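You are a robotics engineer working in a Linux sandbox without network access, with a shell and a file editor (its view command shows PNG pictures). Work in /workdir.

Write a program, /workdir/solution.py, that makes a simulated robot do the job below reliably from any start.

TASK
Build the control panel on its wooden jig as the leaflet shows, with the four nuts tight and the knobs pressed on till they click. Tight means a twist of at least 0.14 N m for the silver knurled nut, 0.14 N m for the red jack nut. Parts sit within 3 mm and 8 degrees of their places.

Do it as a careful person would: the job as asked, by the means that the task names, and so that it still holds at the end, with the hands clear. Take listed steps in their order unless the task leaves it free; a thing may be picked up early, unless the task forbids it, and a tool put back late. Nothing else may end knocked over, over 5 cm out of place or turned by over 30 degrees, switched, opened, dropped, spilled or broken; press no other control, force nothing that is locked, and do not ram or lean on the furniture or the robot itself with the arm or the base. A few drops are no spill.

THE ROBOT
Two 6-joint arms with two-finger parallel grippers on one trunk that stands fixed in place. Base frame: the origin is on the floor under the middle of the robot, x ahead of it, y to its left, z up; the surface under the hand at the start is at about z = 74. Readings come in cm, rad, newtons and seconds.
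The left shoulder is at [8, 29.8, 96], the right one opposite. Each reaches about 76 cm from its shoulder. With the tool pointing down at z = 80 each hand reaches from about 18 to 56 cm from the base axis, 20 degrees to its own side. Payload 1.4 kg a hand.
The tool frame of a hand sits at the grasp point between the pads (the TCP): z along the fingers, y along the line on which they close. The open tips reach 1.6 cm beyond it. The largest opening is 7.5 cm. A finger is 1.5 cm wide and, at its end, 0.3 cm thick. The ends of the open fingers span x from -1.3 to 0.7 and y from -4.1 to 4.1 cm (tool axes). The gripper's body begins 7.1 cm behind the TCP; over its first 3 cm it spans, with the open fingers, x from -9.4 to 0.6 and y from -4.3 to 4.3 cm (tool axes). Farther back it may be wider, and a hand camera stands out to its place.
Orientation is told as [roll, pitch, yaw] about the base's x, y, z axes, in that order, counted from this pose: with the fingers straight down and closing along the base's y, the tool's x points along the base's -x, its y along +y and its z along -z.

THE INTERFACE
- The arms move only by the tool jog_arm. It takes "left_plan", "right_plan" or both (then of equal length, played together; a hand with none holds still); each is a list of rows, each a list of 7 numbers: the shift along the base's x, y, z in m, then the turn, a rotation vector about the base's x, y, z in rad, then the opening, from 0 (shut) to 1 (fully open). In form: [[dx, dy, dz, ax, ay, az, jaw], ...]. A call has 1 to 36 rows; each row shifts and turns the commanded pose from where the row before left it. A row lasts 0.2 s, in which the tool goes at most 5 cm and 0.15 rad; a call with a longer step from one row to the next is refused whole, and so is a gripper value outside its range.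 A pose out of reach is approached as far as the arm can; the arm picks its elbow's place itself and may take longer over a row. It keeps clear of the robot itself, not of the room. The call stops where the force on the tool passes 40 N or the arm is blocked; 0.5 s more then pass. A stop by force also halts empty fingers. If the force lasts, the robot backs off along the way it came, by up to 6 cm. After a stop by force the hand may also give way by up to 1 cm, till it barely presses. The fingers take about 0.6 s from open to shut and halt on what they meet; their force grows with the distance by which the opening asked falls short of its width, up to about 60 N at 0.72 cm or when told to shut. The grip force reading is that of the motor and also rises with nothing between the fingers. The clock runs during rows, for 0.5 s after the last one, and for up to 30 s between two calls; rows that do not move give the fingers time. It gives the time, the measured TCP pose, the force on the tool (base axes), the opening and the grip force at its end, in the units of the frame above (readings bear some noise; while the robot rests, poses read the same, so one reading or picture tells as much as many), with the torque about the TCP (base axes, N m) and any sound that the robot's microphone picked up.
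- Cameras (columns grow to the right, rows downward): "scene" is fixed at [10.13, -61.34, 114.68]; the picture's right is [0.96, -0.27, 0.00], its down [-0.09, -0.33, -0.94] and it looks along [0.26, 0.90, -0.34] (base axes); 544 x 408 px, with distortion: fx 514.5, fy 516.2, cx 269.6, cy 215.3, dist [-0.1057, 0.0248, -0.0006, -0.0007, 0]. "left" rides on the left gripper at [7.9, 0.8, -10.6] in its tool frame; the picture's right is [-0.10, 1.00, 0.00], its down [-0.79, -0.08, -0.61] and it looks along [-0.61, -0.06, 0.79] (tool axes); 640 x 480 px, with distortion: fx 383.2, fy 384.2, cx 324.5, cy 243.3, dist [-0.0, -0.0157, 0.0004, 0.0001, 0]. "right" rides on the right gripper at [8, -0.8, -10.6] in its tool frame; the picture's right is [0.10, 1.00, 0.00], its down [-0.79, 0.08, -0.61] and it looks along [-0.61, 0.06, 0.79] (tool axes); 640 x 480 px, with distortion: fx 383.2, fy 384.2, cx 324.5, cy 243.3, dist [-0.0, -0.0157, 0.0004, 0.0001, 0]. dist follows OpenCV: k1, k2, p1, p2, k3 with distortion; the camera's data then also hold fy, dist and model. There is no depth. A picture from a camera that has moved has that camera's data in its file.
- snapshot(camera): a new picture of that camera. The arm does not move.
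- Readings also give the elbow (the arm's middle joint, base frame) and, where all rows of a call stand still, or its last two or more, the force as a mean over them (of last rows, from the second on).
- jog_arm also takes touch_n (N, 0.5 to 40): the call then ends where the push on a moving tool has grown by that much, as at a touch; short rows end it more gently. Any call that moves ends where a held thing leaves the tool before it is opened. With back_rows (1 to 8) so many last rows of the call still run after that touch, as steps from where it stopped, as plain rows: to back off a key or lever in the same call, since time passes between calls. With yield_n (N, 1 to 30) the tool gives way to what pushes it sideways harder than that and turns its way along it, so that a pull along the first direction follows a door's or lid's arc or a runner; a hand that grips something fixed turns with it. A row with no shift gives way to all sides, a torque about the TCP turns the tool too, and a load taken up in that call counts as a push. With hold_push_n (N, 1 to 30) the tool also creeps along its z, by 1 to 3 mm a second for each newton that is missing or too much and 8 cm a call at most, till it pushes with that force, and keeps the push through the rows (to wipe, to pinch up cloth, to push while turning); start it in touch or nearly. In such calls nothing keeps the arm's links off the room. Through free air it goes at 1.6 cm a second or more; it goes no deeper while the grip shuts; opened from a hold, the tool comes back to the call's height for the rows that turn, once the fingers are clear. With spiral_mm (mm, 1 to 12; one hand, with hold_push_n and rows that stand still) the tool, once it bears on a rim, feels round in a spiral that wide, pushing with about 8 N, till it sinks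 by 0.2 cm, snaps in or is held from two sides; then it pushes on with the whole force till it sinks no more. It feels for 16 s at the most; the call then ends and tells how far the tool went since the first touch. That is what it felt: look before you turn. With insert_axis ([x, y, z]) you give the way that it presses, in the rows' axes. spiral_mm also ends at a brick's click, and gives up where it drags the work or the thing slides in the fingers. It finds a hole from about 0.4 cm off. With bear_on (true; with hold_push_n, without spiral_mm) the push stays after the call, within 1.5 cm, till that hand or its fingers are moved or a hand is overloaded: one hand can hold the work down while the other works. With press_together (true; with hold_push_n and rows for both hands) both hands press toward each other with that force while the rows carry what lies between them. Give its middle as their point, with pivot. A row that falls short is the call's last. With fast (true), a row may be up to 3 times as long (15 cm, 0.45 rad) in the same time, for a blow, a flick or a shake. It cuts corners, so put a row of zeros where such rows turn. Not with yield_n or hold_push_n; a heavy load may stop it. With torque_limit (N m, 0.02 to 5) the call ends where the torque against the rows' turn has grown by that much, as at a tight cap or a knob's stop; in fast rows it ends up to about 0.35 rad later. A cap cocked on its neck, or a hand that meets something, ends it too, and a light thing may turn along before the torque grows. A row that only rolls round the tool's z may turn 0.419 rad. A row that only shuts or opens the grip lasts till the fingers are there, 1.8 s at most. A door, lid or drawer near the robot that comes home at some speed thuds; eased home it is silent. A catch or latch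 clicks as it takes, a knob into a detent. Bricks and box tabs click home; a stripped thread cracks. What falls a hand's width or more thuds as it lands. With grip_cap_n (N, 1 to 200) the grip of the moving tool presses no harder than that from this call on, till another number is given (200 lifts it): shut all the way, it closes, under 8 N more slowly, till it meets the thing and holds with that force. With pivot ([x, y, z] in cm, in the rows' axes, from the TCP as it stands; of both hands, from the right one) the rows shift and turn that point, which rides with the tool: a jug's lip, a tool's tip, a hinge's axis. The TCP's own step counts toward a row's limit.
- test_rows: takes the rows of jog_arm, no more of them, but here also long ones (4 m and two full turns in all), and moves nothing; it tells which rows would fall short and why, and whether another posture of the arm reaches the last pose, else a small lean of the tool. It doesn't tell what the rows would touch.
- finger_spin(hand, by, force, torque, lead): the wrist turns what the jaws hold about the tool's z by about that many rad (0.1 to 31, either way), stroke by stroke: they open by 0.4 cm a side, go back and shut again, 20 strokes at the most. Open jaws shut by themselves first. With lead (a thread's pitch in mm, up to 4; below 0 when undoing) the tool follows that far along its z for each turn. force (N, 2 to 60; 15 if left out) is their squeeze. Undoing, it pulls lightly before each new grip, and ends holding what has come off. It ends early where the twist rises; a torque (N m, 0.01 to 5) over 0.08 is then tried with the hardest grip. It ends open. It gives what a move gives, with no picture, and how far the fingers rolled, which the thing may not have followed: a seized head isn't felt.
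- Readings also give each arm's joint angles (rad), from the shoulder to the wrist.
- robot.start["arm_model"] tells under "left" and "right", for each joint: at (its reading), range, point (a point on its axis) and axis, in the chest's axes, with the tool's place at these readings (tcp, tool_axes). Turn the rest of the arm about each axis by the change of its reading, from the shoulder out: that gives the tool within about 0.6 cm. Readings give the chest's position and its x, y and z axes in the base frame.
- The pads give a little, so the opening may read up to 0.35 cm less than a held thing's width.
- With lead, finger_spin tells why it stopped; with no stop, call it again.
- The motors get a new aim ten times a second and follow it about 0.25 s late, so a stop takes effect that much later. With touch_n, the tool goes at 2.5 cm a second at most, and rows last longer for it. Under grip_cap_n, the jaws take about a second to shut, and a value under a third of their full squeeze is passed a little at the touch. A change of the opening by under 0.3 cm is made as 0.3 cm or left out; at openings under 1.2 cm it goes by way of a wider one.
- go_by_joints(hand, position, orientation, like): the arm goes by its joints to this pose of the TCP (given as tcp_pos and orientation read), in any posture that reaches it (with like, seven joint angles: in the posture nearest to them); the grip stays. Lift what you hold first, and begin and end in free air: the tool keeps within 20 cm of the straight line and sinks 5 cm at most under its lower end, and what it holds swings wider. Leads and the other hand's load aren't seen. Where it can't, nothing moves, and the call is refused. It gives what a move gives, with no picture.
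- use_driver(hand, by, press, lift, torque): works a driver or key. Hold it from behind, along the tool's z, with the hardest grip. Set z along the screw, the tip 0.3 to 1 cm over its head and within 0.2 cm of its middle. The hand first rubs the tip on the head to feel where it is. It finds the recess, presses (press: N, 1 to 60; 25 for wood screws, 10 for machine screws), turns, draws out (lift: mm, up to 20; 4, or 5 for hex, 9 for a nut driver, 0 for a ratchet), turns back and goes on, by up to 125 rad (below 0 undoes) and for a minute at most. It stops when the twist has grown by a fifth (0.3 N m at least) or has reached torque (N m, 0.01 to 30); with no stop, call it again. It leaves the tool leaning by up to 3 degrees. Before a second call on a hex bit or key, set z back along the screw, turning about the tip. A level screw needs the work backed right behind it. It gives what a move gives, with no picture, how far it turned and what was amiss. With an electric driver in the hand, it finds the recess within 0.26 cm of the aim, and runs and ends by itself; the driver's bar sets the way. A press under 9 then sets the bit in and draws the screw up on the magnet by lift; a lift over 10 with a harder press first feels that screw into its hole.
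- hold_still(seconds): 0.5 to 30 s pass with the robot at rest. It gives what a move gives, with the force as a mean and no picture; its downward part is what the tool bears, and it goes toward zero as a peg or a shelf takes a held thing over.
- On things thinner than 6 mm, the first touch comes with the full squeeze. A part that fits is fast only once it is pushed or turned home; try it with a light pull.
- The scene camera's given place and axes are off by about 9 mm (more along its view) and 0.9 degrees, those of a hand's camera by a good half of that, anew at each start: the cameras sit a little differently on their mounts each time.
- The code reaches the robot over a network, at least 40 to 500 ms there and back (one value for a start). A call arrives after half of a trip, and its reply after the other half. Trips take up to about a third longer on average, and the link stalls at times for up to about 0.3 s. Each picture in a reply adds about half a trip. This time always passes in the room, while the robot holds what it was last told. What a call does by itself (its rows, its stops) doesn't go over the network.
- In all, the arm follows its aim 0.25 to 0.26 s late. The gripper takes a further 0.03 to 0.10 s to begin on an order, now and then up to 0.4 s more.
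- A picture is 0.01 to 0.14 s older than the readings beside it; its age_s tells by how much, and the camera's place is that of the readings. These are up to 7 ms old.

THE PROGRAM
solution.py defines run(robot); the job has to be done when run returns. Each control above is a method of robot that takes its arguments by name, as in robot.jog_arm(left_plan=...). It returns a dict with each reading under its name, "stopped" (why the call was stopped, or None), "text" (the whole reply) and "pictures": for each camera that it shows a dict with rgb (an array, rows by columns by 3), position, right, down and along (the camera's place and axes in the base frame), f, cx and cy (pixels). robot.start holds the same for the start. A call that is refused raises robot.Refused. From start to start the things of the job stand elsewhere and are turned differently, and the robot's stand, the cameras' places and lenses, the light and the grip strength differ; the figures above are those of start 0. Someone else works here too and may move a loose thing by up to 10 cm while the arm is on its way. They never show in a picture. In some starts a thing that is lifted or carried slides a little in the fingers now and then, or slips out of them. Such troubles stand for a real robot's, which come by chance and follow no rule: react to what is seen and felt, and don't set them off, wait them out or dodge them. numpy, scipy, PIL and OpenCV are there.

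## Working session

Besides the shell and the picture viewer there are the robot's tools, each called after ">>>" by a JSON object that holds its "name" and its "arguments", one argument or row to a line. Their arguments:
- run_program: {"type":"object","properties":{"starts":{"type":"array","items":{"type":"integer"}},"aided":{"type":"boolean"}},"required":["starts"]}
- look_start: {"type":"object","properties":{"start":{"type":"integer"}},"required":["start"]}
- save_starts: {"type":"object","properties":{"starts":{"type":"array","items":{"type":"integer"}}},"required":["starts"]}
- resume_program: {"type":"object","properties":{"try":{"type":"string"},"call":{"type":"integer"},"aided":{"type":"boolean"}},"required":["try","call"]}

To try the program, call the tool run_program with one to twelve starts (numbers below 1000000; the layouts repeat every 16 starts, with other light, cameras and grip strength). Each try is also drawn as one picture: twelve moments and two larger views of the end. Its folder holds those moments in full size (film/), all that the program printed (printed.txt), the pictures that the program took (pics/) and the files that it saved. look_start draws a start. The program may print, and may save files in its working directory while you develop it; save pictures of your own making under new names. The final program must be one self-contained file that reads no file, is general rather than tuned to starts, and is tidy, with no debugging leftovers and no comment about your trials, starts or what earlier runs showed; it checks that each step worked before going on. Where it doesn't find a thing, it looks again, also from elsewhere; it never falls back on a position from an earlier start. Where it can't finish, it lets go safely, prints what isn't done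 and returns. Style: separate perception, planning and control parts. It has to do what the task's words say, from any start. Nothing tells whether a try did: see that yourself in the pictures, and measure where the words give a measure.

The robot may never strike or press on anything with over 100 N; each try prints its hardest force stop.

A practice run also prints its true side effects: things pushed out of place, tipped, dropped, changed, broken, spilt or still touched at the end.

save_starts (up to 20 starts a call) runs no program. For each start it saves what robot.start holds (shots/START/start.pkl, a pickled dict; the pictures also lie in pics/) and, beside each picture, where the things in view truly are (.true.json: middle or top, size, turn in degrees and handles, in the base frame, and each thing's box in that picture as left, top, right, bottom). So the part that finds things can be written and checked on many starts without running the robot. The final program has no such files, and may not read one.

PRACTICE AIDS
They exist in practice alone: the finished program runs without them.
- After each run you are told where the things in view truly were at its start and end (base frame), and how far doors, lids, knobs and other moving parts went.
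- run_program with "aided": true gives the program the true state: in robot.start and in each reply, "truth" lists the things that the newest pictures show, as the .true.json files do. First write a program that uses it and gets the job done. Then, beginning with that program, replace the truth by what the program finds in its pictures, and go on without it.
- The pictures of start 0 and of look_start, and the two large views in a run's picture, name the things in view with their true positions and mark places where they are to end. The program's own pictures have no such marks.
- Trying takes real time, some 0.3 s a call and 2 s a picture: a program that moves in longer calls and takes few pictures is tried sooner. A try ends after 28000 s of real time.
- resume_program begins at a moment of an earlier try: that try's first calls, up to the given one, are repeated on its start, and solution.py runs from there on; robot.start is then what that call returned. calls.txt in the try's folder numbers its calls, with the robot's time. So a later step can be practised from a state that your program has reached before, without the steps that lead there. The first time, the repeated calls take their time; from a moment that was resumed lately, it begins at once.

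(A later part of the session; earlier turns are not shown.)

View /tmp/fin.png

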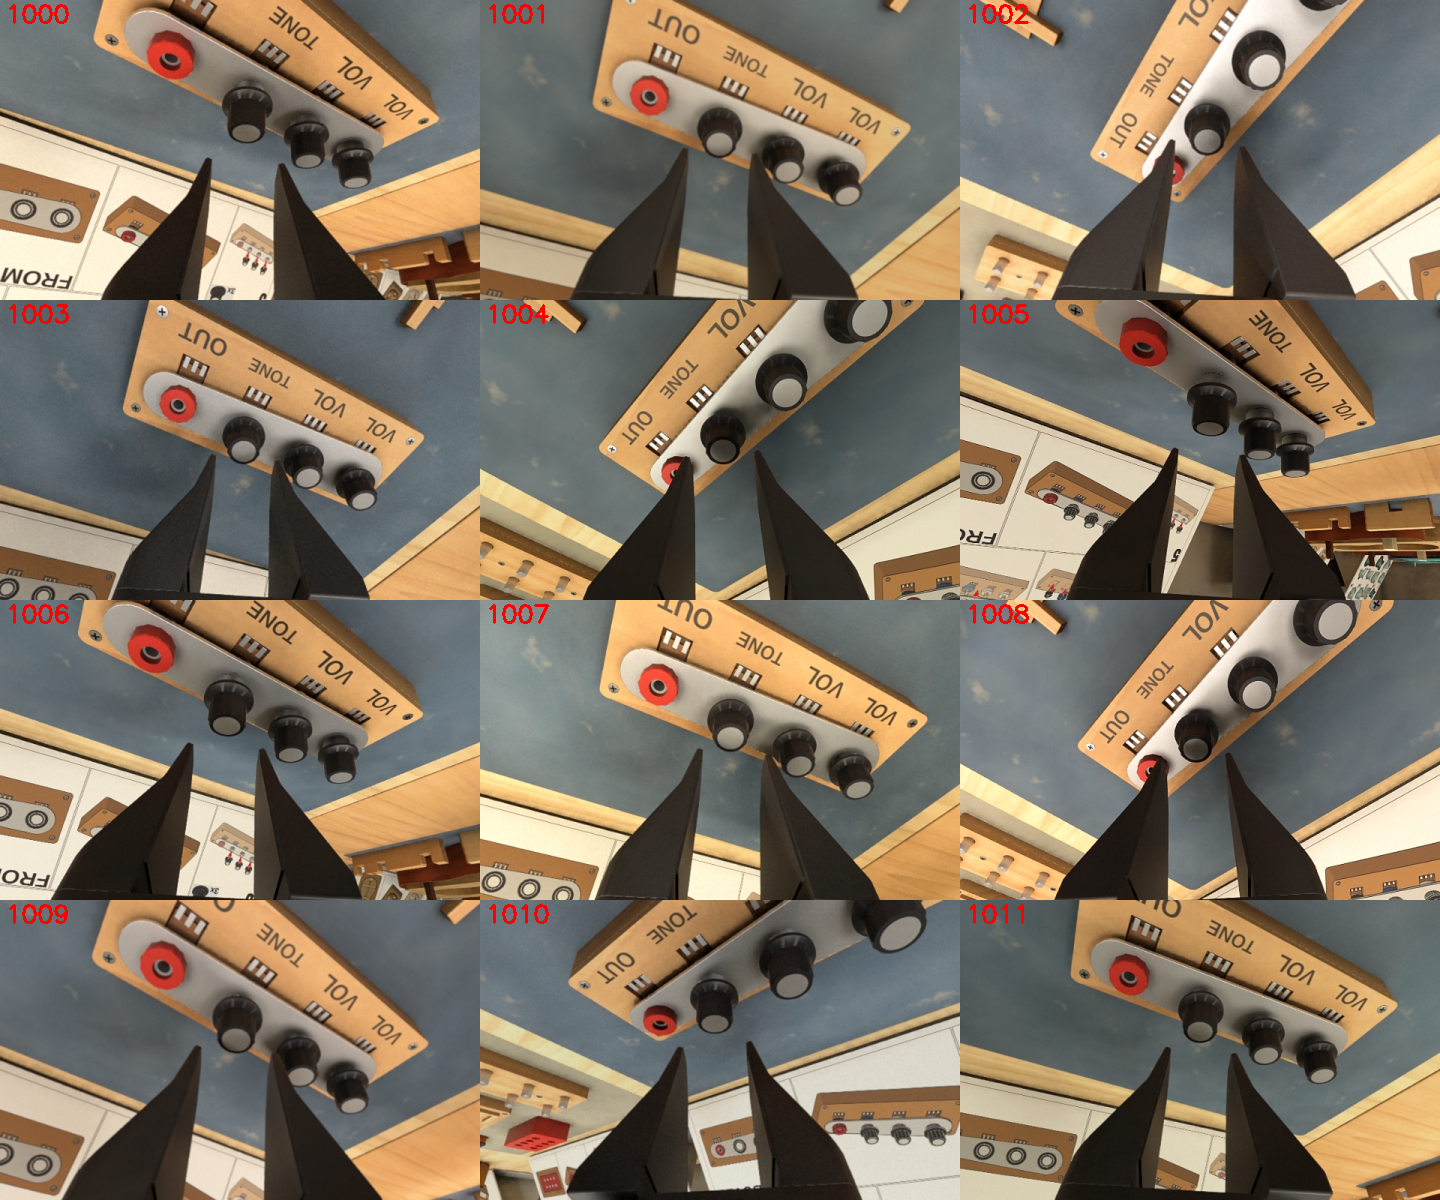

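```bash
cd /workdir && cmp solution.py dev/built_062.py && echo SAME && wc -l solution.py && ls && ls dev && ls -d */ | head -30
```

```text
SAME
2529 solution.py
bev0.py
crop.py
dev
kin0.py
kin1.py
mm.py
mont.py
pics
runs
sh.py
shots
solution.py
src
start0
tr.py
v
__pycache__
base0.py
build.sh
built_033.py
built_062.py
c1.py
c2.py
cal.py
ck_a.pkl
ck_b.pkl
ck_c.pkl
ck_d.pkl
ck_e.pkl
core1.py
d1.py
d2.py
d3.py
d3b.py
d4.py
d5.py
d6.py
drops.py
e1.py
e2.py
e3.py
e4.py
e40.py
e41.py
e42.py
e43.py
e44.py
e45.py
e46.py
e47.py
e48.py
e49.py
e5.py
e50.py
e51.py
e52.py
e53.py
e54.py
e55.py
e56.py
e57.py
e58.py
e59.py
e6.py
e60.py
e61.py
e62.py
e63.py
e7.py
e8.py
e9.py
ed.py
exp.py
fake.py
fin.py
fing1.py
fing2.py
fits.pkl
g1.py
g2.py
g3.py
g4.py
g5.py
guardD.pkl
h1.py
harness.py
inject.py
inject2.py
jig1.py
jig2.py
jig3.py
kin2.py
kin3.py
lib.py
o0.txt
o1.txt
ortho.png
p1.py
p2.py
p3.py
p4.py
p5.py
part1.py
part2.py
plate1.py
r1.py
rec.sh
rep.py
rows.pkl
s1.py
s2.py
s3.py
s4.py
s5.py
show.py
show.sh
sol_ck.py
sol_dev.py
sol_holes.py
sol_inj.py
sol_plate.py
sol_try15.py
src_ctx10
src_ctx11
src_ctx6
src_ctx7
t1.py
t10.py
t11.py
t12.py
t13.py
t14.py
t15.py
t16.py
t17.py
t18.py
t19.py
t2.py
t20.py
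t21.py
t3.py
t4.py
t5.py
t6.py
t7.py
t8.py
t9.py
trace_.py
unused.py
dev/
pics/
runs/
shots/
src/
start0/
v/
```

```bash
cd /workdir && cat dev/fin.py && cat dev/rep.py && cat dev/build.sh && wc -l src/*.py
```

```text
import sys,glob,re,json,numpy as np,cv2
from PIL import Image
tiles=[]
for d in sorted(glob.glob(f'/workdir/runs/{sys.argv[1]}_*')):
    f=sorted(glob.glob(d+'/pics/*.png'),key=lambda s:int(re.search(r'/(\d+)_[a-z]+\.png',s)[1]))[-1]
    im=np.array(Image.open(f))[:400,:,:3];im=cv2.resize(im,(480,300),interpolation=cv2.INTER_AREA)
    cv2.putText(im,d.split('start')[1],(5,22),0,.8,(255,0,0),2);tiles.append(im)
while len(tiles)%3: tiles.append(0*tiles[0])
Image.fromarray(np.vstack([np.hstack(tiles[i:i+3]) for i in range(0,len(tiles),3)])).save('/tmp/fin.png')
# compact report of a batch of runs: python rep.py 023
import sys,glob,re
for d in sorted(glob.glob(f'/workdir/runs/{sys.argv[1]}_*'),key=lambda d:int(d.split('start')[1])):
    try: L=open(d+'/log.txt').read().split('\n')
    except Exception: print(d.split('_')[-1],open(d+'/printed.txt').read()[-600:].replace('\n',' | '));continue
    n=int(d.split('start')[1]);P=[l for l in open(d+'/printed.txt').read().split('\n') if l and not l.startswith('Mishap')]
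    step=0;ev=[];rounds={};lo={}
    for l in L:
        if ' STEP ' in l: step=int(l.split()[2])
        if 'MISHAP' in l: ev.append(f's{step}'+l.replace(' MISHAP','')[:75])
        if ' relay ' in l: ev.append(f's{step}R')
        if ' round ' in l: rounds[step]=rounds.get(step,0)+1
        m=re.search(r'(again|held|seated) (\d\.\d\d)',l)
        if m: lo[m[1][0]]=min(lo.get(m[1][0],(9,)),(float(m[2]),l.split(']')[0][1:]))
    print(n,f'L{n%16}',P[-1][:70] if P else '','rounds',rounds,'low',' '.join(f'{k}{v[0]}@{v[1]}' for k,v in lo.items()),'|',' '.join(ev))
#!/bin/sh
cat /workdir/src/[0-9]*.py > /workdir/solution.py && python -c "import ast;ast.parse(open('/workdir/solution.py').read())" && wc -l /workdir/solution.py
   158 src/10_geometry.py
   144 src/20_arm_model.py
   154 src/30_things.py
   294 src/40_views.py
    83 src/45_parts.py
   257 src/50_search.py
   174 src/55_strays.py
   171 src/60_planning.py
   322 src/65_grips.py
   176 src/70_arm.py
   116 src/80_skills.py
   232 src/85_handling.py
   248 src/90_job.py
  2529 total
```

>>> {"name": "run_program", "arguments": {
  "starts": [1012,1013,1014,1015,1028,1029,1030,1031],
  "aided": false
}}

```text
start 1012: the program ran to its end; ended at 1330 s after 674 calls; force stops 0; side effects: none; picture: runs/063_start1012/film.png
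truly, at the start (base frame, cm): large volume potentiometer middle [54.8, 8.5, 75.8], turned 37.0 degrees; large volume potentiometer middle [53.0, -2.3, 75.8], turned 115.0 degrees; blue tone potentiometer middle [26.1, 12.2, 75.8], turned 53.0 degrees; black jack socket middle [46.3, 8.0, 75.0], turned 94.0 degrees; tapered control panel middle [27.0, -5.0, 75.1], turned -90.0 degrees; silver knurled nut middle [26.7, -29.3, 74.4], turned -9.0 degrees; silver knurled nut middle [37.4, 8.3, 74.4], turned 117.0 degrees; silver knurled nut middle [33.0, -13.0, 74.4], turned 170.0 degrees; red jack nut middle [26.3, -17.1, 74.4], turned 23.0 degrees; black skirted knob middle [48.4, -12.2, 74.9], turned -22.0 degrees; black skirted knob middle [45.6, -17.7, 74.9], turned -170.0 degrees; black skirted knob middle [32.7, -4.6, 74.9], turned 137.0 degrees; steel pole piece middle [32.0, -33.0, 75.8], turned -90.0 degrees; steel pole piece middle [36.0, -33.0, 75.8], turned -90.0 degrees; short spreader middle [41.0, 40.8, 76.4], turned 0.0 degrees; steel pole piece middle [40.0, -33.0, 75.8], turned -90.0 degrees
truly, at the end (base frame, cm): large volume potentiometer middle [38.4, 1.6, 77.7], turned -92.0 degrees; large volume potentiometer middle [38.5, -2.8, 77.7], turned -92.0 degrees; blue tone potentiometer middle [38.5, -7.2, 77.7], turned -92.0 degrees; black jack socket middle [38.4, -11.6, 76.9], turned -93.0 degrees; tapered control panel middle [39.1, -5.0, 77.4], turned -90.0 degrees; silver knurled nut middle [38.9, 1.6, 77.9], turned 122.0 degrees; red jack nut middle [39.1, -11.6, 77.9], turned 21.0 degrees; black skirted knob middle [39.1, -2.8, 79.4], turned -2.0 degrees; black skirted knob middle [38.9, 1.6, 79.4], turned -150.0 degrees; black skirted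 knob middle [39.0, -7.2, 79.4], turned 167.0 degrees; steel pole piece middle [32.0, -37.0, 75.8], turned -90.0 degrees; green pickup base middle [26.3, -50.5, 76.2], turned -90.0 degrees; steel pole piece middle [32.0, -33.0, 75.8], turned -90.0 degrees; steel pole piece middle [36.0, -37.0, 75.8], turned -90.0 degrees; short spreader middle [41.0, 40.8, 76.4], turned 0.0 degrees; steel pole piece middle [36.0, -33.0, 75.8], turned -90.0 degrees
The control panel is built.

start 1013: the program ran to its end; ended at 1545 s after 715 calls; force stops 0; side effects: none; picture: runs/063_start1013/film.png
truly, at the start (base frame, cm): large volume potentiometer middle [35.4, 12.0, 75.8], turned -135.0 degrees; large volume potentiometer middle [41.3, 16.1, 75.8], turned -159.0 degrees; blue tone potentiometer middle [26.7, 7.1, 75.8], turned -108.0 degrees; black jack socket middle [59.4, 14.6, 75.0], turned -7.0 degrees; tapered control panel middle [33.1, -7.6, 74.9], turned -53.0 degrees; silver knurled nut middle [47.8, 13.1, 74.4], turned -67.0 degrees; silver knurled nut middle [32.2, -19.7, 74.4], turned -158.0 degrees; silver knurled nut middle [54.7, -0.3, 74.4], turned -131.0 degrees; red jack nut middle [47.8, -23.2, 74.4], turned -165.0 degrees; black skirted knob middle [37.0, 5.3, 74.9], turned -119.0 degrees; black skirted knob middle [56.2, -7.1, 74.9], turned 107.0 degrees; black skirted knob middle [48.8, 4.2, 74.9], turned -2.0 degrees; short spreader middle [46.0, 45.8, 76.4], turned 0.0 degrees; steel pole piece middle [37.0, -28.0, 75.8], turned -90.0 degrees; steel pole piece middle [41.0, -28.0, 75.8], turned -90.0 degrees; steel pole piece middle [37.0, -32.0, 75.8], turned -90.0 degrees
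truly, at the end (base frame, cm): large volume potentiometer middle [43.4, 2.2, 77.7], turned -91.0 degrees; blue tone potentiometer middle [43.4, -2.2, 77.7], turned -92.0 degrees; black jack socket middle [43.3, -6.6, 76.9], turned -93.0 degrees; tapered control panel middle [44.0, -0.1, 77.4], turned -90.0 degrees; red jack nut middle [44.0, -6.7, 77.9], turned -145.0 degrees; black skirted knob middle [43.9, 2.2, 79.4], turned -149.0 degrees; black skirted knob middle [43.9, 6.6, 79.4], turned 126.0 degrees; black skirted knob middle [44.0, -2.2, 79.4], turned -42.0 degrees; green pickup base middle [31.3, -45.5, 76.2], turned -90.0 degrees; steel pole piece middle [37.0, -32.0, 75.8], turned -90.0 degrees; steel pole piece middle [41.0, -32.0, 75.8], turned -90.0 degrees; steel pole piece middle [37.0, -28.0, 75.8], turned -90.0 degrees; short spreader middle [46.0, 45.8, 76.4], turned 0.0 degrees; steel pole piece middle [41.0, -28.0, 75.8], turned -90.0 degrees; steel pole piece middle [45.0, -32.0, 75.8], turned -90.0 degrees; grey bar magnet middle [32.5, -61.5, 74.4], turned -90.0 degrees
Mishap: stopped in row 5 (left hand): the held thing left the tool; the commanded pose is now the measured one
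The control panel is built.

start 1014: the program ran to its end; ended at 1674 s after 729 calls; force stops 0; side effects: none; picture: runs/063_start1014/film.png
truly, at the start (base frame, cm): large volume potentiometer middle [59.1, 9.4, 75.8], turned 139.0 degrees; large volume potentiometer middle [35.9, 20.3, 75.8], turned -171.0 degrees; blue tone potentiometer middle [60.1, -4.4, 75.8], turned -53.0 degrees; black jack socket middle [48.4, 12.0, 75.0], turned 140.0 degrees; tapered control panel middle [37.0, 0.0, 75.1], turned -90.0 degrees; silver knurled nut middle [42.0, -9.6, 74.4], turned -102.0 degrees; silver knurled nut middle [33.1, -4.0, 74.4], turned 34.0 degrees; silver knurled nut middle [41.5, -21.7, 74.4], turned -137.0 degrees; red jack nut middle [53.5, 8.6, 74.4], turned -150.0 degrees; black skirted knob middle [54.3, -4.3, 74.9], turned -75.0 degrees; black skirted knob middle [40.8, -14.9, 74.9], turned 73.0 degrees; black skirted knob middle [56.4, -13.5, 74.9], turned -35.0 degrees; steel pole piece middle [42.0, -28.0, 75.8], turned -90.0 degrees; steel pole piece middle [46.0, -28.0, 75.8], turned -90.0 degrees; steel pole piece middle [42.0, -32.0, 75.8], turned -90.0 degrees; steel pole piece middle [50.0, -28.0, 75.8], turned -90.0 degrees
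truly, at the end (base frame, cm): large volume potentiometer middle [48.4, 2.2, 77.7], turned -92.0 degrees; large volume potentiometer middle [48.4, 6.6, 77.7], turned -92.0 degrees; blue tone potentiometer middle [48.4, -2.2, 77.7], turned -92.0 degrees; black jack socket middle [48.3, -6.6, 76.9], turned -93.0 degrees; tapered control panel middle [49.0, -0.1, 77.4], turned -89.0 degrees; silver knurled nut middle [49.0, 2.1, 77.9], turned -56.0 degrees; silver knurled nut middle [48.9, 6.5, 77.9], turned -33.0 degrees; silver knurled nut middle [49.0, -2.3, 77.9], turned -103.0 degrees; red jack nut middle [49.0, -6.7, 77.9], turned 159.0 degrees; black skirted knob middle [49.0, -2.3, 79.4], turned -45.0 degrees; black skirted knob middle [48.9, 6.5, 79.4], turned 94.0 degrees; black skirted knob middle [49.0, 2.1, 79.4], turned -15.0 degrees; green pickup base middle [36.3, -45.5, 76.2], turned -90.0 degrees; steel pole piece middle [42.0, -32.0, 75.8], turned -90.0 degrees; steel pole piece middle [42.0, -28.0, 75.8], turned -90.0 degrees; steel pole piece middle [46.0, -32.0, 75.8], turned -90.0 degrees
The control panel is built.

start 1015: the program ran to its end; ended at 1585 s after 705 calls; force stops 0; side effects: none; picture: runs/063_start1015/film.png
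truly, at the start (base frame, cm): large volume potentiometer middle [55.5, 1.6, 75.8], turned -78.0 degrees; large volume potentiometer middle [33.8, 3.6, 75.8], turned -1.0 degrees; blue tone potentiometer middle [42.6, 4.0, 75.8], turned -148.0 degrees; black jack socket middle [53.2, 6.9, 75.0], turned 156.0 degrees; tapered control panel middle [32.0, -11.7, 74.1], turned -91.0 degrees; silver knurled nut middle [41.4, -22.6, 74.4], turned 117.0 degrees; silver knurled nut middle [50.3, -20.5, 74.4], turned -100.0 degrees; silver knurled nut middle [42.9, -31.1, 74.4], turned 58.0 degrees; red jack nut middle [49.3, -2.0, 74.4], turned 128.0 degrees; black skirted knob middle [34.3, 9.7, 74.9], turned -175.0 degrees; black skirted knob middle [49.3, -28.0, 74.9], turned -122.0 degrees; black skirted knob middle [43.8, -16.3, 74.9], turned 175.0 degrees; steel pole piece middle [32.0, -38.0, 75.8], turned -90.0 degrees; short spreader middle [41.0, 35.8, 76.4], turned 0.0 degrees; steel pole piece middle [36.0, -38.0, 75.8], turned -90.0 degrees; steel pole piece middle [40.0, -38.0, 75.8], turned -90.0 degrees
truly, at the end (base frame, cm): large volume potentiometer middle [38.4, -7.8, 77.7], turned -92.0 degrees; blue tone potentiometer middle [38.4, -12.2, 77.7], turned -93.0 degrees; black jack socket middle [38.3, -16.6, 76.9], turned -93.0 degrees; tapered control panel middle [39.0, -10.1, 77.4], turned -89.0 degrees; silver knurled nut middle [38.9, -7.8, 77.9], turned -150.0 degrees; silver knurled nut middle [39.0, -12.3, 77.9], turned 115.0 degrees; red jack nut middle [39.0, -16.7, 77.9], turned 14.0 degrees; black skirted knob middle [38.9, -7.8, 79.4], turned -105.0 degrees; black skirted knob middle [38.9, -3.5, 79.4], turned -82.0 degrees; black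 skirted knob middle [39.0, -12.3, 79.4], turned -165.0 degrees; steel pole piece middle [32.0, -42.0, 75.8], turned -90.0 degrees; steel pole piece middle [32.0, -38.0, 75.8], turned -90.0 degrees; steel pole piece middle [36.0, -42.0, 75.8], turned -90.0 degrees; steel pole piece middle [36.0, -38.0, 75.8], turned -90.0 degrees; steel pole piece middle [40.0, -42.0, 75.8], turned -90.0 degrees; steel pole piece middle [40.0, -38.0, 75.8], turned -90.0 degrees
The control panel is built.

start 1028: the program ran to its end; ended at 1653 s after 650 calls; force stops 0; side effects: none; picture: runs/063_start1028/film.png
truly, at the start (base frame, cm): large volume potentiometer middle [54.8, 8.5, 75.8], turned 37.0 degrees; large volume potentiometer middle [53.0, -2.3, 75.8], turned 115.0 degrees; blue tone potentiometer middle [26.1, 12.2, 75.8], turned 53.0 degrees; black jack socket middle [46.3, 8.0, 75.0], turned 94.0 degrees; tapered control panel middle [27.0, -5.0, 75.1], turned -90.0 degrees; silver knurled nut middle [26.6, -29.3, 74.4], turned -9.0 degrees; silver knurled nut middle [37.4, 8.3, 74.4], turned 117.0 degrees; silver knurled nut middle [33.0, -13.0, 74.4], turned 169.0 degrees; red jack nut middle [26.3, -17.1, 74.4], turned 23.0 degrees; black skirted knob middle [48.4, -12.2, 74.9], turned -22.0 degrees; black skirted knob middle [45.6, -17.7, 74.9], turned -170.0 degrees; black skirted knob middle [32.7, -4.6, 74.9], turned 137.0 degrees; steel pole piece middle [32.0, -33.0, 75.8], turned -90.0 degrees; steel pole piece middle [36.0, -33.0, 75.8], turned -90.0 degrees; steel pole piece middle [40.0, -33.0, 75.8], turned -90.0 degrees; steel pole piece middle [44.0, -33.0, 75.8], turned -90.0 degrees
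truly, at the end (base frame, cm): large volume potentiometer middle [38.4, 1.6, 77.7], turned -92.0 degrees; large volume potentiometer middle [38.5, -2.8, 77.7], turned -92.0 degrees; blue tone potentiometer middle [38.5, -7.2, 77.7], turned -92.0 degrees; black jack socket middle [38.4, -11.6, 76.9], turned -92.0 degrees; tapered control panel middle [39.0, -5.1, 77.4], turned -90.0 degrees; silver knurled nut middle [38.9, 1.6, 77.9], turned 122.0 degrees; red jack nut middle [39.1, -11.6, 77.9], turned 22.0 degrees; black skirted knob middle [38.9, 1.6, 79.4], turned -1.0 degrees; steel pole piece middle [32.0, -37.0, 75.8], turned -90.0 degrees; green pickup base middle [26.3, -50.5, 76.2], turned -90.0 degrees; steel pole piece middle [32.0, -33.0, 75.8], turned -90.0 degrees; steel pole piece middle [36.0, -37.0, 75.8], turned -90.0 degrees; short spreader middle [41.0, 40.8, 76.4], turned 0.0 degrees; steel pole piece middle [36.0, -33.0, 75.8], turned -90.0 degrees; steel pole piece middle [40.0, -37.0, 75.8], turned -90.0 degrees; steel pole piece middle [40.0, -33.0, 75.8], turned -90.0 degrees
The control panel is built.

start 1029: the program ran to its end; ended at 1439 s after 715 calls; force stops 0; side effects: none; picture: runs/063_start1029/film.png
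truly, at the start (base frame, cm): large volume potentiometer middle [35.4, 12.0, 75.8], turned -135.0 degrees; large volume potentiometer middle [41.3, 16.1, 75.8], turned -159.0 degrees; blue tone potentiometer middle [26.7, 7.1, 75.8], turned -108.0 degrees; black jack socket middle [59.4, 14.6, 75.0], turned -7.0 degrees; tapered control panel middle [33.1, -7.6, 74.9], turned -53.0 degrees; silver knurled nut middle [47.8, 13.1, 74.4], turned -67.0 degrees; silver knurled nut middle [32.2, -19.7, 74.4], turned -158.0 degrees; silver knurled nut middle [54.7, -0.3, 74.4], turned -131.0 degrees; red jack nut middle [47.8, -23.2, 74.4], turned -165.0 degrees; black skirted knob middle [37.0, 5.3, 74.9], turned -119.0 degrees; black skirted knob middle [56.2, -7.1, 74.9], turned 107.0 degrees; black skirted knob middle [48.8, 4.2, 74.9], turned -2.0 degrees; steel pole piece middle [37.0, -28.0, 75.8], turned -90.0 degrees; steel pole piece middle [41.0, -28.0, 75.8], turned -90.0 degrees; steel pole piece middle [37.0, -32.0, 75.8], turned -90.0 degrees; steel pole piece middle [45.0, -28.0, 75.8], turned -90.0 degrees
truly, at the end (base frame, cm): large volume potentiometer middle [43.4, 2.2, 77.7], turned -92.0 degrees; blue tone potentiometer middle [43.4, -2.2, 77.7], turned -92.0 degrees; black jack socket middle [43.4, -6.6, 76.9], turned -93.0 degrees; tapered control panel middle [44.0, 0.0, 77.4], turned -90.0 degrees; red jack nut middle [44.0, -6.7, 77.9], turned -161.0 degrees; black skirted knob middle [43.9, 6.5, 79.4], turned -149.0 degrees; black skirted knob middle [43.9, 2.1, 79.4], turned 126.0 degrees; black skirted knob middle [44.0, -2.3, 79.4], turned -42.0 degrees; green pickup base middle [31.3, -45.5, 76.2], turned -90.0 degrees; steel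 pole piece middle [37.0, -32.0, 75.8], turned -90.0 degrees; steel pole piece middle [41.0, -32.0, 75.8], turned -90.0 degrees; steel pole piece middle [37.0, -28.0, 75.8], turned -90.0 degrees; short spreader middle [46.0, 45.8, 76.4], turned 0.0 degrees; steel pole piece middle [41.0, -28.0, 75.8], turned -90.0 degrees; steel pole piece middle [45.0, -32.0, 75.8], turned -90.0 degrees; grey bar magnet middle [32.5, -61.5, 74.4], turned -90.0 degrees
Mishap: the plate is no longer where it was
The control panel is built.

start 1030: the program ran to its end; ended at 1840 s after 807 calls; force stops 0; side effects: none; picture: runs/063_start1030/film.png
truly, at the start (base frame, cm): large volume potentiometer middle [59.1, 9.4, 75.8], turned 139.0 degrees; large volume potentiometer middle [35.9, 20.3, 75.8], turned -171.0 degrees; blue tone potentiometer middle [60.1, -4.4, 75.8], turned -53.0 degrees; black jack socket middle [48.4, 12.0, 75.0], turned 140.0 degrees; tapered control panel middle [37.0, 0.0, 75.1], turned -90.0 degrees; silver knurled nut middle [42.0, -9.6, 74.4], turned -102.0 degrees; silver knurled nut middle [33.1, -4.0, 74.4], turned 34.0 degrees; silver knurled nut middle [41.5, -21.7, 74.4], turned -137.0 degrees; red jack nut middle [53.5, 8.6, 74.4], turned -150.0 degrees; black skirted knob middle [54.3, -4.3, 74.9], turned -75.0 degrees; black skirted knob middle [40.8, -14.9, 74.9], turned 73.0 degrees; black skirted knob middle [56.4, -13.5, 74.9], turned -35.0 degrees; steel pole piece middle [42.0, -28.0, 75.8], turned -90.0 degrees; steel pole piece middle [46.0, -28.0, 75.8], turned -90.0 degrees; steel pole piece middle [42.0, -32.0, 75.8], turned -90.0 degrees; steel pole piece middle [46.0, -32.0, 75.8], turned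 -90.0 degrees
truly, at the end (base frame, cm): large volume potentiometer middle [48.5, 2.2, 77.7], turned -92.0 degrees; large volume potentiometer middle [48.4, 6.6, 77.7], turned -92.0 degrees; blue tone potentiometer middle [48.5, -2.2, 77.7], turned -91.0 degrees; black jack socket middle [48.4, -6.6, 76.9], turned -93.0 degrees; tapered control panel middle [49.0, -0.1, 77.4], turned -90.0 degrees; silver knurled nut middle [48.9, 6.6, 77.9], turned -125.0 degrees; silver knurled nut middle [49.0, 2.2, 77.9], turned 29.0 degrees; silver knurled nut middle [49.1, -2.2, 77.9], turned -105.0 degrees; red jack nut middle [49.1, -6.7, 77.9], turned 158.0 degrees; black skirted knob middle [49.1, -2.2, 79.4], turned -45.0 degrees; black skirted knob middle [48.9, 6.6, 79.4], turned 93.0 degrees; black skirted knob middle [49.0, 2.2, 79.4], turned -15.0 degrees; green pickup base middle [36.3, -45.5, 76.2], turned -90.0 degrees; steel pole piece middle [42.0, -32.0, 75.8], turned -90.0 degrees; steel pole piece middle [42.0, -28.0, 75.8], turned -90.0 degrees; steel pole piece middle [46.0, -32.0, 75.8], turned -90.0 degrees
Mishap: the volume potentiometer is no longer where it was
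Mishap: stopped in row 5 (left hand): the held thing left the tool; the commanded pose is now the measured one
The control panel is built.

start 1031: the program ran to its end; ended at 1424 s after 700 calls; force stops 0; side effects: none; picture: runs/063_start1031/film.png
truly, at the start (base frame, cm): large volume potentiometer middle [55.5, 1.6, 75.8], turned -78.0 degrees; large volume potentiometer middle [33.8, 3.6, 75.8], turned -1.0 degrees; blue tone potentiometer middle [42.6, 4.0, 75.8], turned -148.0 degrees; black jack socket middle [53.2, 6.9, 75.0], turned 156.0 degrees; tapered control panel middle [32.0, -11.7, 74.1], turned -91.0 degrees; silver knurled nut middle [41.4, -22.6, 74.4], turned 117.0 degrees; silver knurled nut middle [50.3, -20.5, 74.4], turned -100.0 degrees; silver knurled nut middle [42.9, -31.1, 74.4], turned 58.0 degrees; red jack nut middle [49.3, -2.0, 74.4], turned 128.0 degrees; black skirted knob middle [34.3, 9.7, 74.9], turned -175.0 degrees; black skirted knob middle [49.3, -28.0, 74.9], turned -122.0 degrees; black skirted knob middle [43.8, -16.3, 74.9], turned 175.0 degrees; steel pole piece middle [36.0, -38.0, 75.8], turned -90.0 degrees; steel pole piece middle [32.0, -38.0, 75.8], turned -90.0 degrees; steel pole piece middle [40.0, -38.0, 75.8], turned -90.0 degrees; steel pole piece middle [44.0, -38.0, 75.8], turned -90.0 degrees
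truly, at the end (base frame, cm): large volume potentiometer middle [38.5, -7.8, 77.7], turned -92.0 degrees; large volume potentiometer middle [38.4, -3.4, 77.7], turned -92.0 degrees; blue tone potentiometer middle [38.5, -12.2, 77.7], turned -92.0 degrees; black jack socket middle [38.4, -16.6, 76.9], turned -93.0 degrees; tapered control panel middle [39.0, -10.0, 77.4], turned -90.0 degrees; silver knurled nut middle [39.0, -7.8, 77.9], turned -153.0 degrees; silver knurled nut middle [39.0, -12.2, 77.9], turned 113.0 degrees; red jack nut middle [39.1, -16.7, 77.9], turned -40.0 degrees; black skirted knob middle [39.0, -3.4, 79.4], turned -85.0 degrees; black skirted knob middle [39.0, -7.8, 79.4], turned -101.0 degrees; black skirted knob middle [39.0, -12.2, 79.4], turned -165.0 degrees; steel pole piece middle [32.0, -42.0, 75.8], turned -90.0 degrees; steel pole piece middle [32.0, -38.0, 75.8], turned -90.0 degrees; steel pole piece middle [36.0, -42.0, 75.8], turned -90.0 degrees; steel pole piece middle [36.0, -38.0, 75.8], turned -90.0 degrees; steel pole piece middle [40.0, -42.0, 75.8], turned -90.0 degrees
The control panel is built.
```

```bash
cd /workdir && python dev/fin.py 063 && python dev/rep.py 063 && ls runs/063_start1028 runs/063_start1028/film
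```

```text
start1012 The control panel is built. | 
start1013 Mishap: stopped in row 5 (left hand): the held thing left the tool; the commanded pose is now the measured one | The control panel is built. | 
start1014 The control panel is built. | 
start1015 The control panel is built. | 
start1028 The control panel is built. | 
start1029 Mishap: the plate is no longer where it was | The control panel is built. | 
start1030 Mishap: the volume potentiometer is no longer where it was | Mishap: stopped in row 5 (left hand): the held thing left the tool; the commanded pose is now the measured one | The control panel is built. | 
start1031 The control panel is built. | 
runs/063_start1028:
calls.txt
film
film.png
pics
printed.txt
solution.py

runs/063_start1028/film:
00_0s.png
01_54s.png
02_105s.png
03_179s.png
04_262s.png
05_389s.png
06_542s.png
07_758s.png
08_993s.png
09_1229s.png
10_1436s.png
11_1653s.png
```

View /tmp/fin.png

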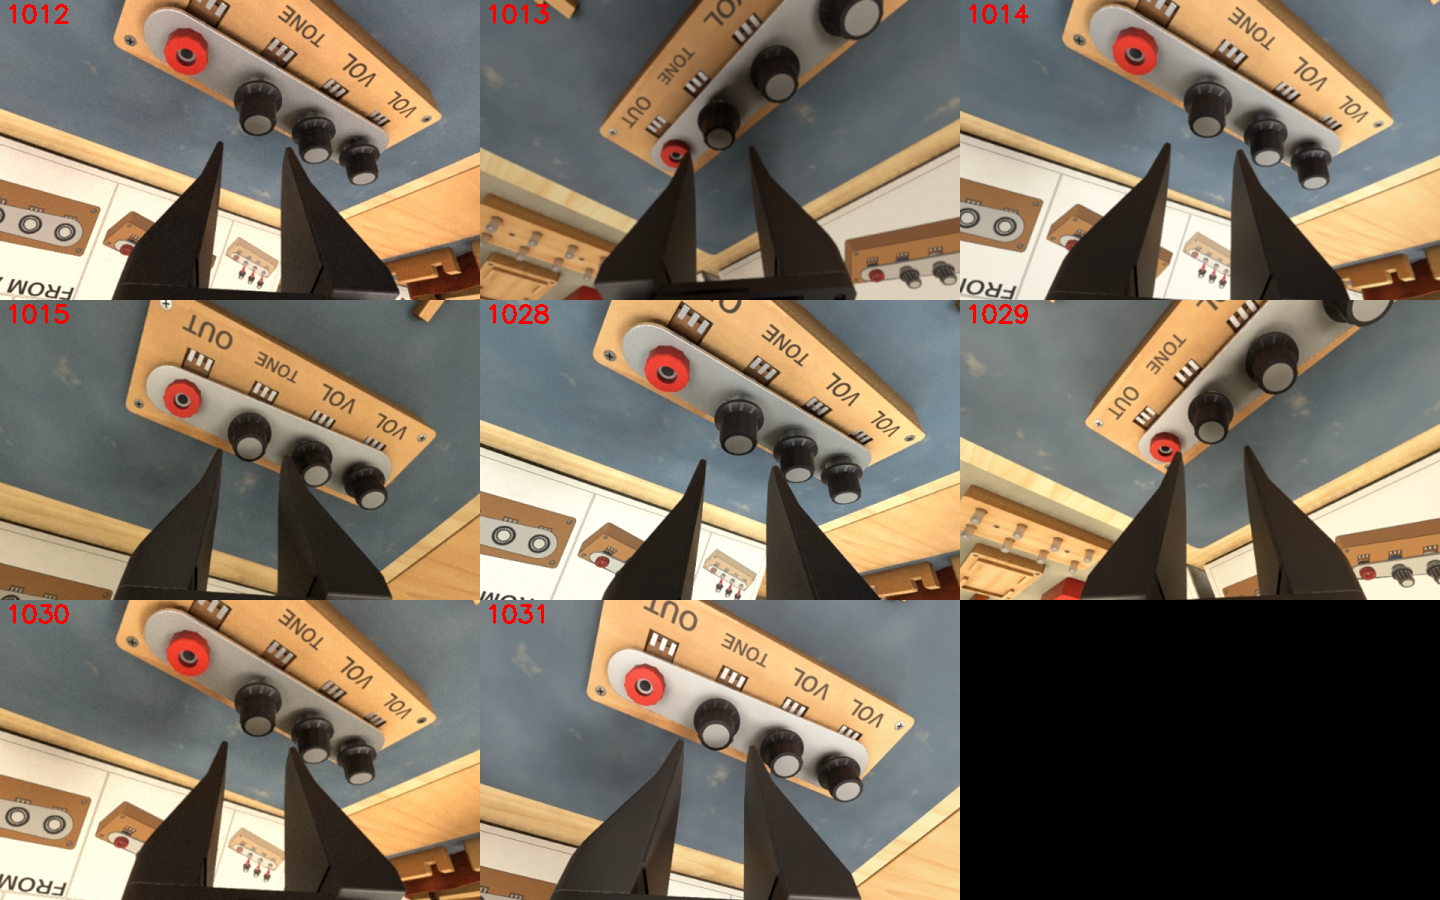

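View /workdir/runs/063_start1028/film.png

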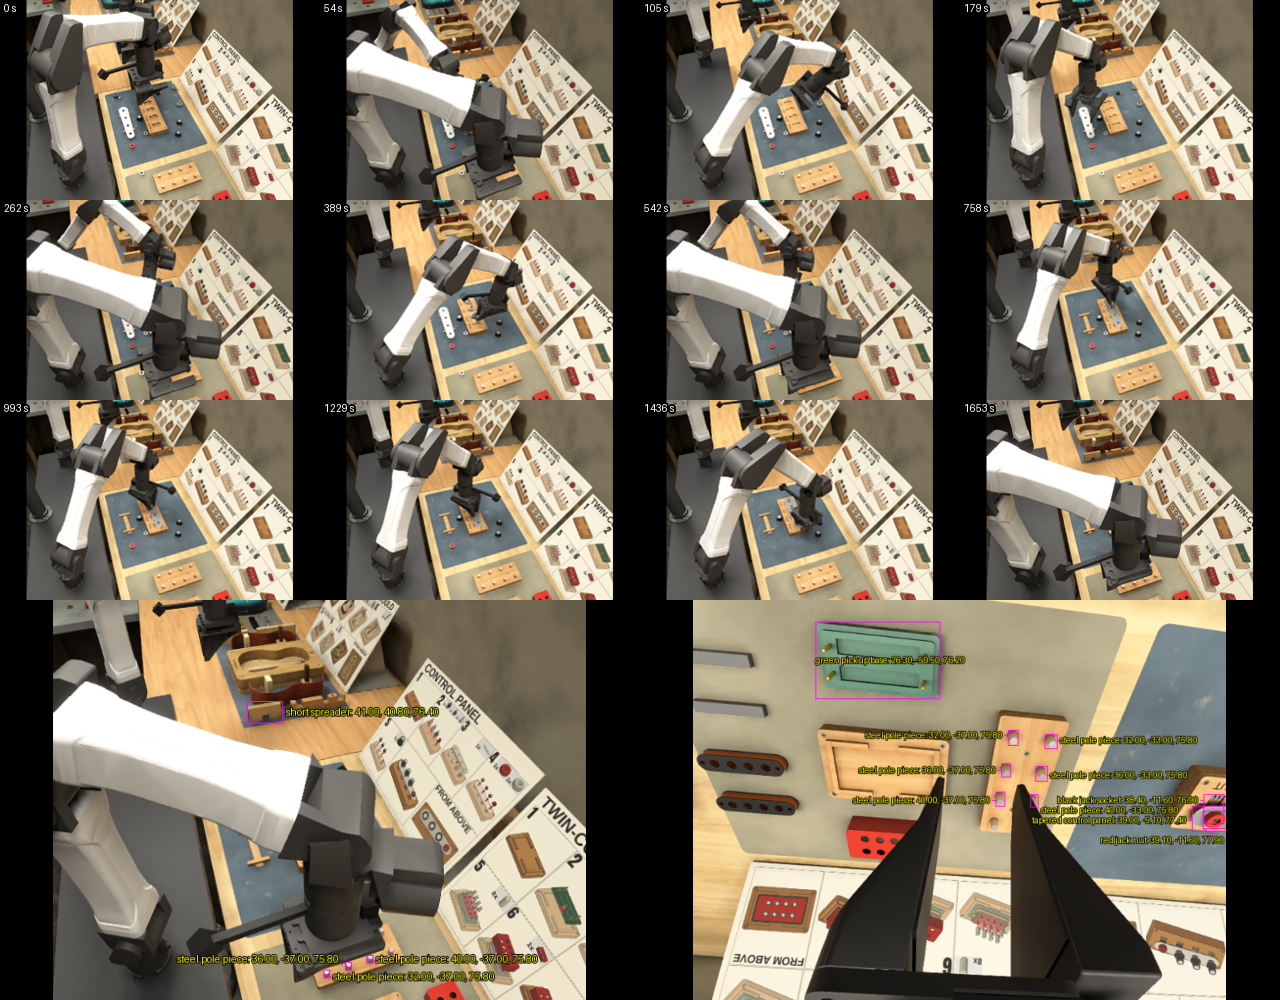

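```bash
cd /workdir && cat src/80_skills.py && cat dev/sol_dev.py && cat dev/sol_ck.py
```

```text
# ======================================================================================
# Control: getting ready and looking around
# ======================================================================================

# Places ahead of the robot and toward the arm's own side, each with the hand's tilt.
FINGER_LOOKS = ((28, 22, 0), (26, 12, 0.05), (30, 4, 0.15))
JIG_LOOKS = ((34, -4, 0.25), (27, -3, 0), (34, 9, 0.25), (27, 9, 0), (30, -10, 0.15), (30, 16, 0.15), (24, 3, 0))
SURVEY = np.array([(x, y, TABLE) for row, y in enumerate((-20, -7, 6, 18)) for x in (-13, 0, 12)[::(-1) ** row]])


class Worker:
    """Both arms at the bench; one works while the other is parked."""

    def __init__(self, robot):
        state = dict(robot.start)
        self.arms = [Arm(robot, side, state) for side in ("left", "right")]
        self.bench = Bench()
        self.out = None

    @staticmethod
    def park_pose(arm):
        return pose(hand_turn(0), (27, -42 * arm.linkage.sense, 96))

    def park(self):
        arm = self.out
        if arm:
            self.go(arm, arm.calibration.stand @ self.park_pose(arm))
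            self.out = None

    def go(self, arm, goal, spheres=None, but=()):
        if self.out is not arm:
            self.park()
            self.out = arm
        spheres = hand_spheres(arm.jaw) if spheres is None else spheres
        way = plan_way(self.bench, arm, goal, spheres, but)
        if way is None:
            raise Mishap("the hand has no free way")
        arm.drift = np.zeros(3)
        return arm.jog(way)

    def look_from(self, arm, tool):
        """A picture from this pose, or from as near to it as the arm gets."""
        arm.jaw = FULL_OPENING
        with suppress(OutOfReach):
            self.go(arm, tool)
        return arm.look(self.bench.things())

    def find_jig_with(self, arm):
        """Learns how the camera sits on the hand, then looks for the jig."""
        def visit(x, y, tilt):
            place = (x, -y * arm.linkage.sense, 96) + 3 * self.bench.varied(np.zeros(3))
            arm.swing_to(arm.linkage.backward(pose(hand_turn(0, tilt), place)))

        arm.calibration, arm.jaw, shots = Calibration(arm.linkage), FULL_OPENING, []
        for spot in FINGER_LOOKS:
            visit(*spot)
            shots.append(arm.shoot())
        mount = find_mount(View(dict(shots[0], rgb=np.mean([shot["rgb"] for shot in shots], 0))), arm.linkage.mount)
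        arm.calibration.set_mount(mount.values, mount.information)
        for spot in JIG_LOOKS:
            if arm.look().on_jig:
                return
            visit(*spot)
        raise Mishap("the jig can't be found")

    def calibrate(self, arm):
        """Looks at the jig from postures that differ as much as they can."""
        self.find_jig_with(arm)
        self.out, self.bench.shelf.frame = arm, arm.calibration.stand
        visited = [arm.q]
        for distance in (26, 22, 19, 22, 19, 22, 19, 19):
            tools = np.vstack([viewpoints(self.bench, arm, np.array([0, y, 0]), distance)[0] for y in (-3, 3)])
            gaps = norm((arm.calibration.backward(tools)[:, None] - visited) * [1, 1, 1, 1, 1.5, 0.4])
            if len(tools):
                self.look_from(arm, tools[gaps.min(1).argmax()])
                visited.append(arm.q)
        if len(arm.calibration.sightings) < 5:
            raise Mishap("the jig was seen too seldom")

    def get_ready(self):
        for arm in self.arms:
            arm.swing_to(arm.linkage.backward(self.park_pose(arm)))
        self.out = None
        for arm in self.arms:
            self.park()
            self.calibrate(arm)

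    def best_viewpoint(self, target, distance, variety, shunned=()):
        """The arm and pose from which a place is best seen, not from the shunned eyes; farther off if need be."""
        best = np.inf, None, None
        for farther, arm in product((0, 3, 6), self.arms):
            if best[0] > farther / 3 + 1.0 + variety / 2 or not farther:
                tools, costs = viewpoints(self.bench, arm, target, distance + farther)
                costs += farther / 3 + 0.15 * (arm is not self.out) + variety * self.bench.chance.random(len(costs))
                sides = unit((tools @ arm.linkage.mount)[:, :3, 3] - target)
                costs += sum(1.2 * np.exp(-(norm(sides - unit(eye - target)) / 0.4) ** 2) for eye in shunned)
                best = min([best] + [(cost, arm, tool) for cost, tool in zip(costs, tools)], key=lambda one: one[0])
        return best[1:]

    def views_around(self, place, distances=(19, 19, 21)):
        """Pictures of a place, one after the other, each from another side."""
        eyes = []
        for distance in distances:
            arm, tool = self.best_viewpoint(place, distance, 0.4, eyes)
            if arm:
                view = self.look_from(arm, tool)
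                eyes.append(view.eye[:3, 3])
                yield view

    def look_over(self, targets, distance, variety=0.0):
        """Pictures of these places, taken with as few changes of arm as may be."""
        plans = [self.best_viewpoint(target, distance, variety) for target in targets]
        plans = sorted((plan for plan in plans if plan[0]), key=lambda plan: plan[0] is not self.out)
        return [self.look_from(arm, tool) for arm, tool in plans]


import sys; sys.path.insert(0,'/workdir/dev')
import trace_ as T
def run(robot): T.main(robot)
import sys; sys.path.insert(0,'/workdir/dev')
import trace_ as T
from trace_ import *
def run(robot):
    old=Arm.send
    def sd(a,aims,**k):
        q0=a.q
        try: return old(a,aims,**k)
        finally:
            if T.R[0].n>=165:
                log(a.state['text'])
                log('q0',f2(q0),'q',f2(a.q),'tool',f2(a.tool[:3,3]))
                sp=hand_spheres(a.opening)
                for T_ in aims:
                    q=a.linkage.backward(T_)
                    log('   ',f2(T_[:3,3],1),f2(q),f2(guard_room(a.linkage,q[None])),f2(free_room(T.B[0].bench,a,q[None],sp)),f2(a.calibration.forward(q)[0][:3,3],1))
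                pickle.dump(dict(aims=aims,b=T.B[0]),open(f'send_{T.R[0].n}.pkl','wb'))
            if T.R[0].n>=167: raise KeyboardInterrupt
    Arm.send=sd
    try: T.main(robot,ck='/workdir/runs/034_start205/ck_156.pkl')
    except KeyboardInterrupt: pass
```

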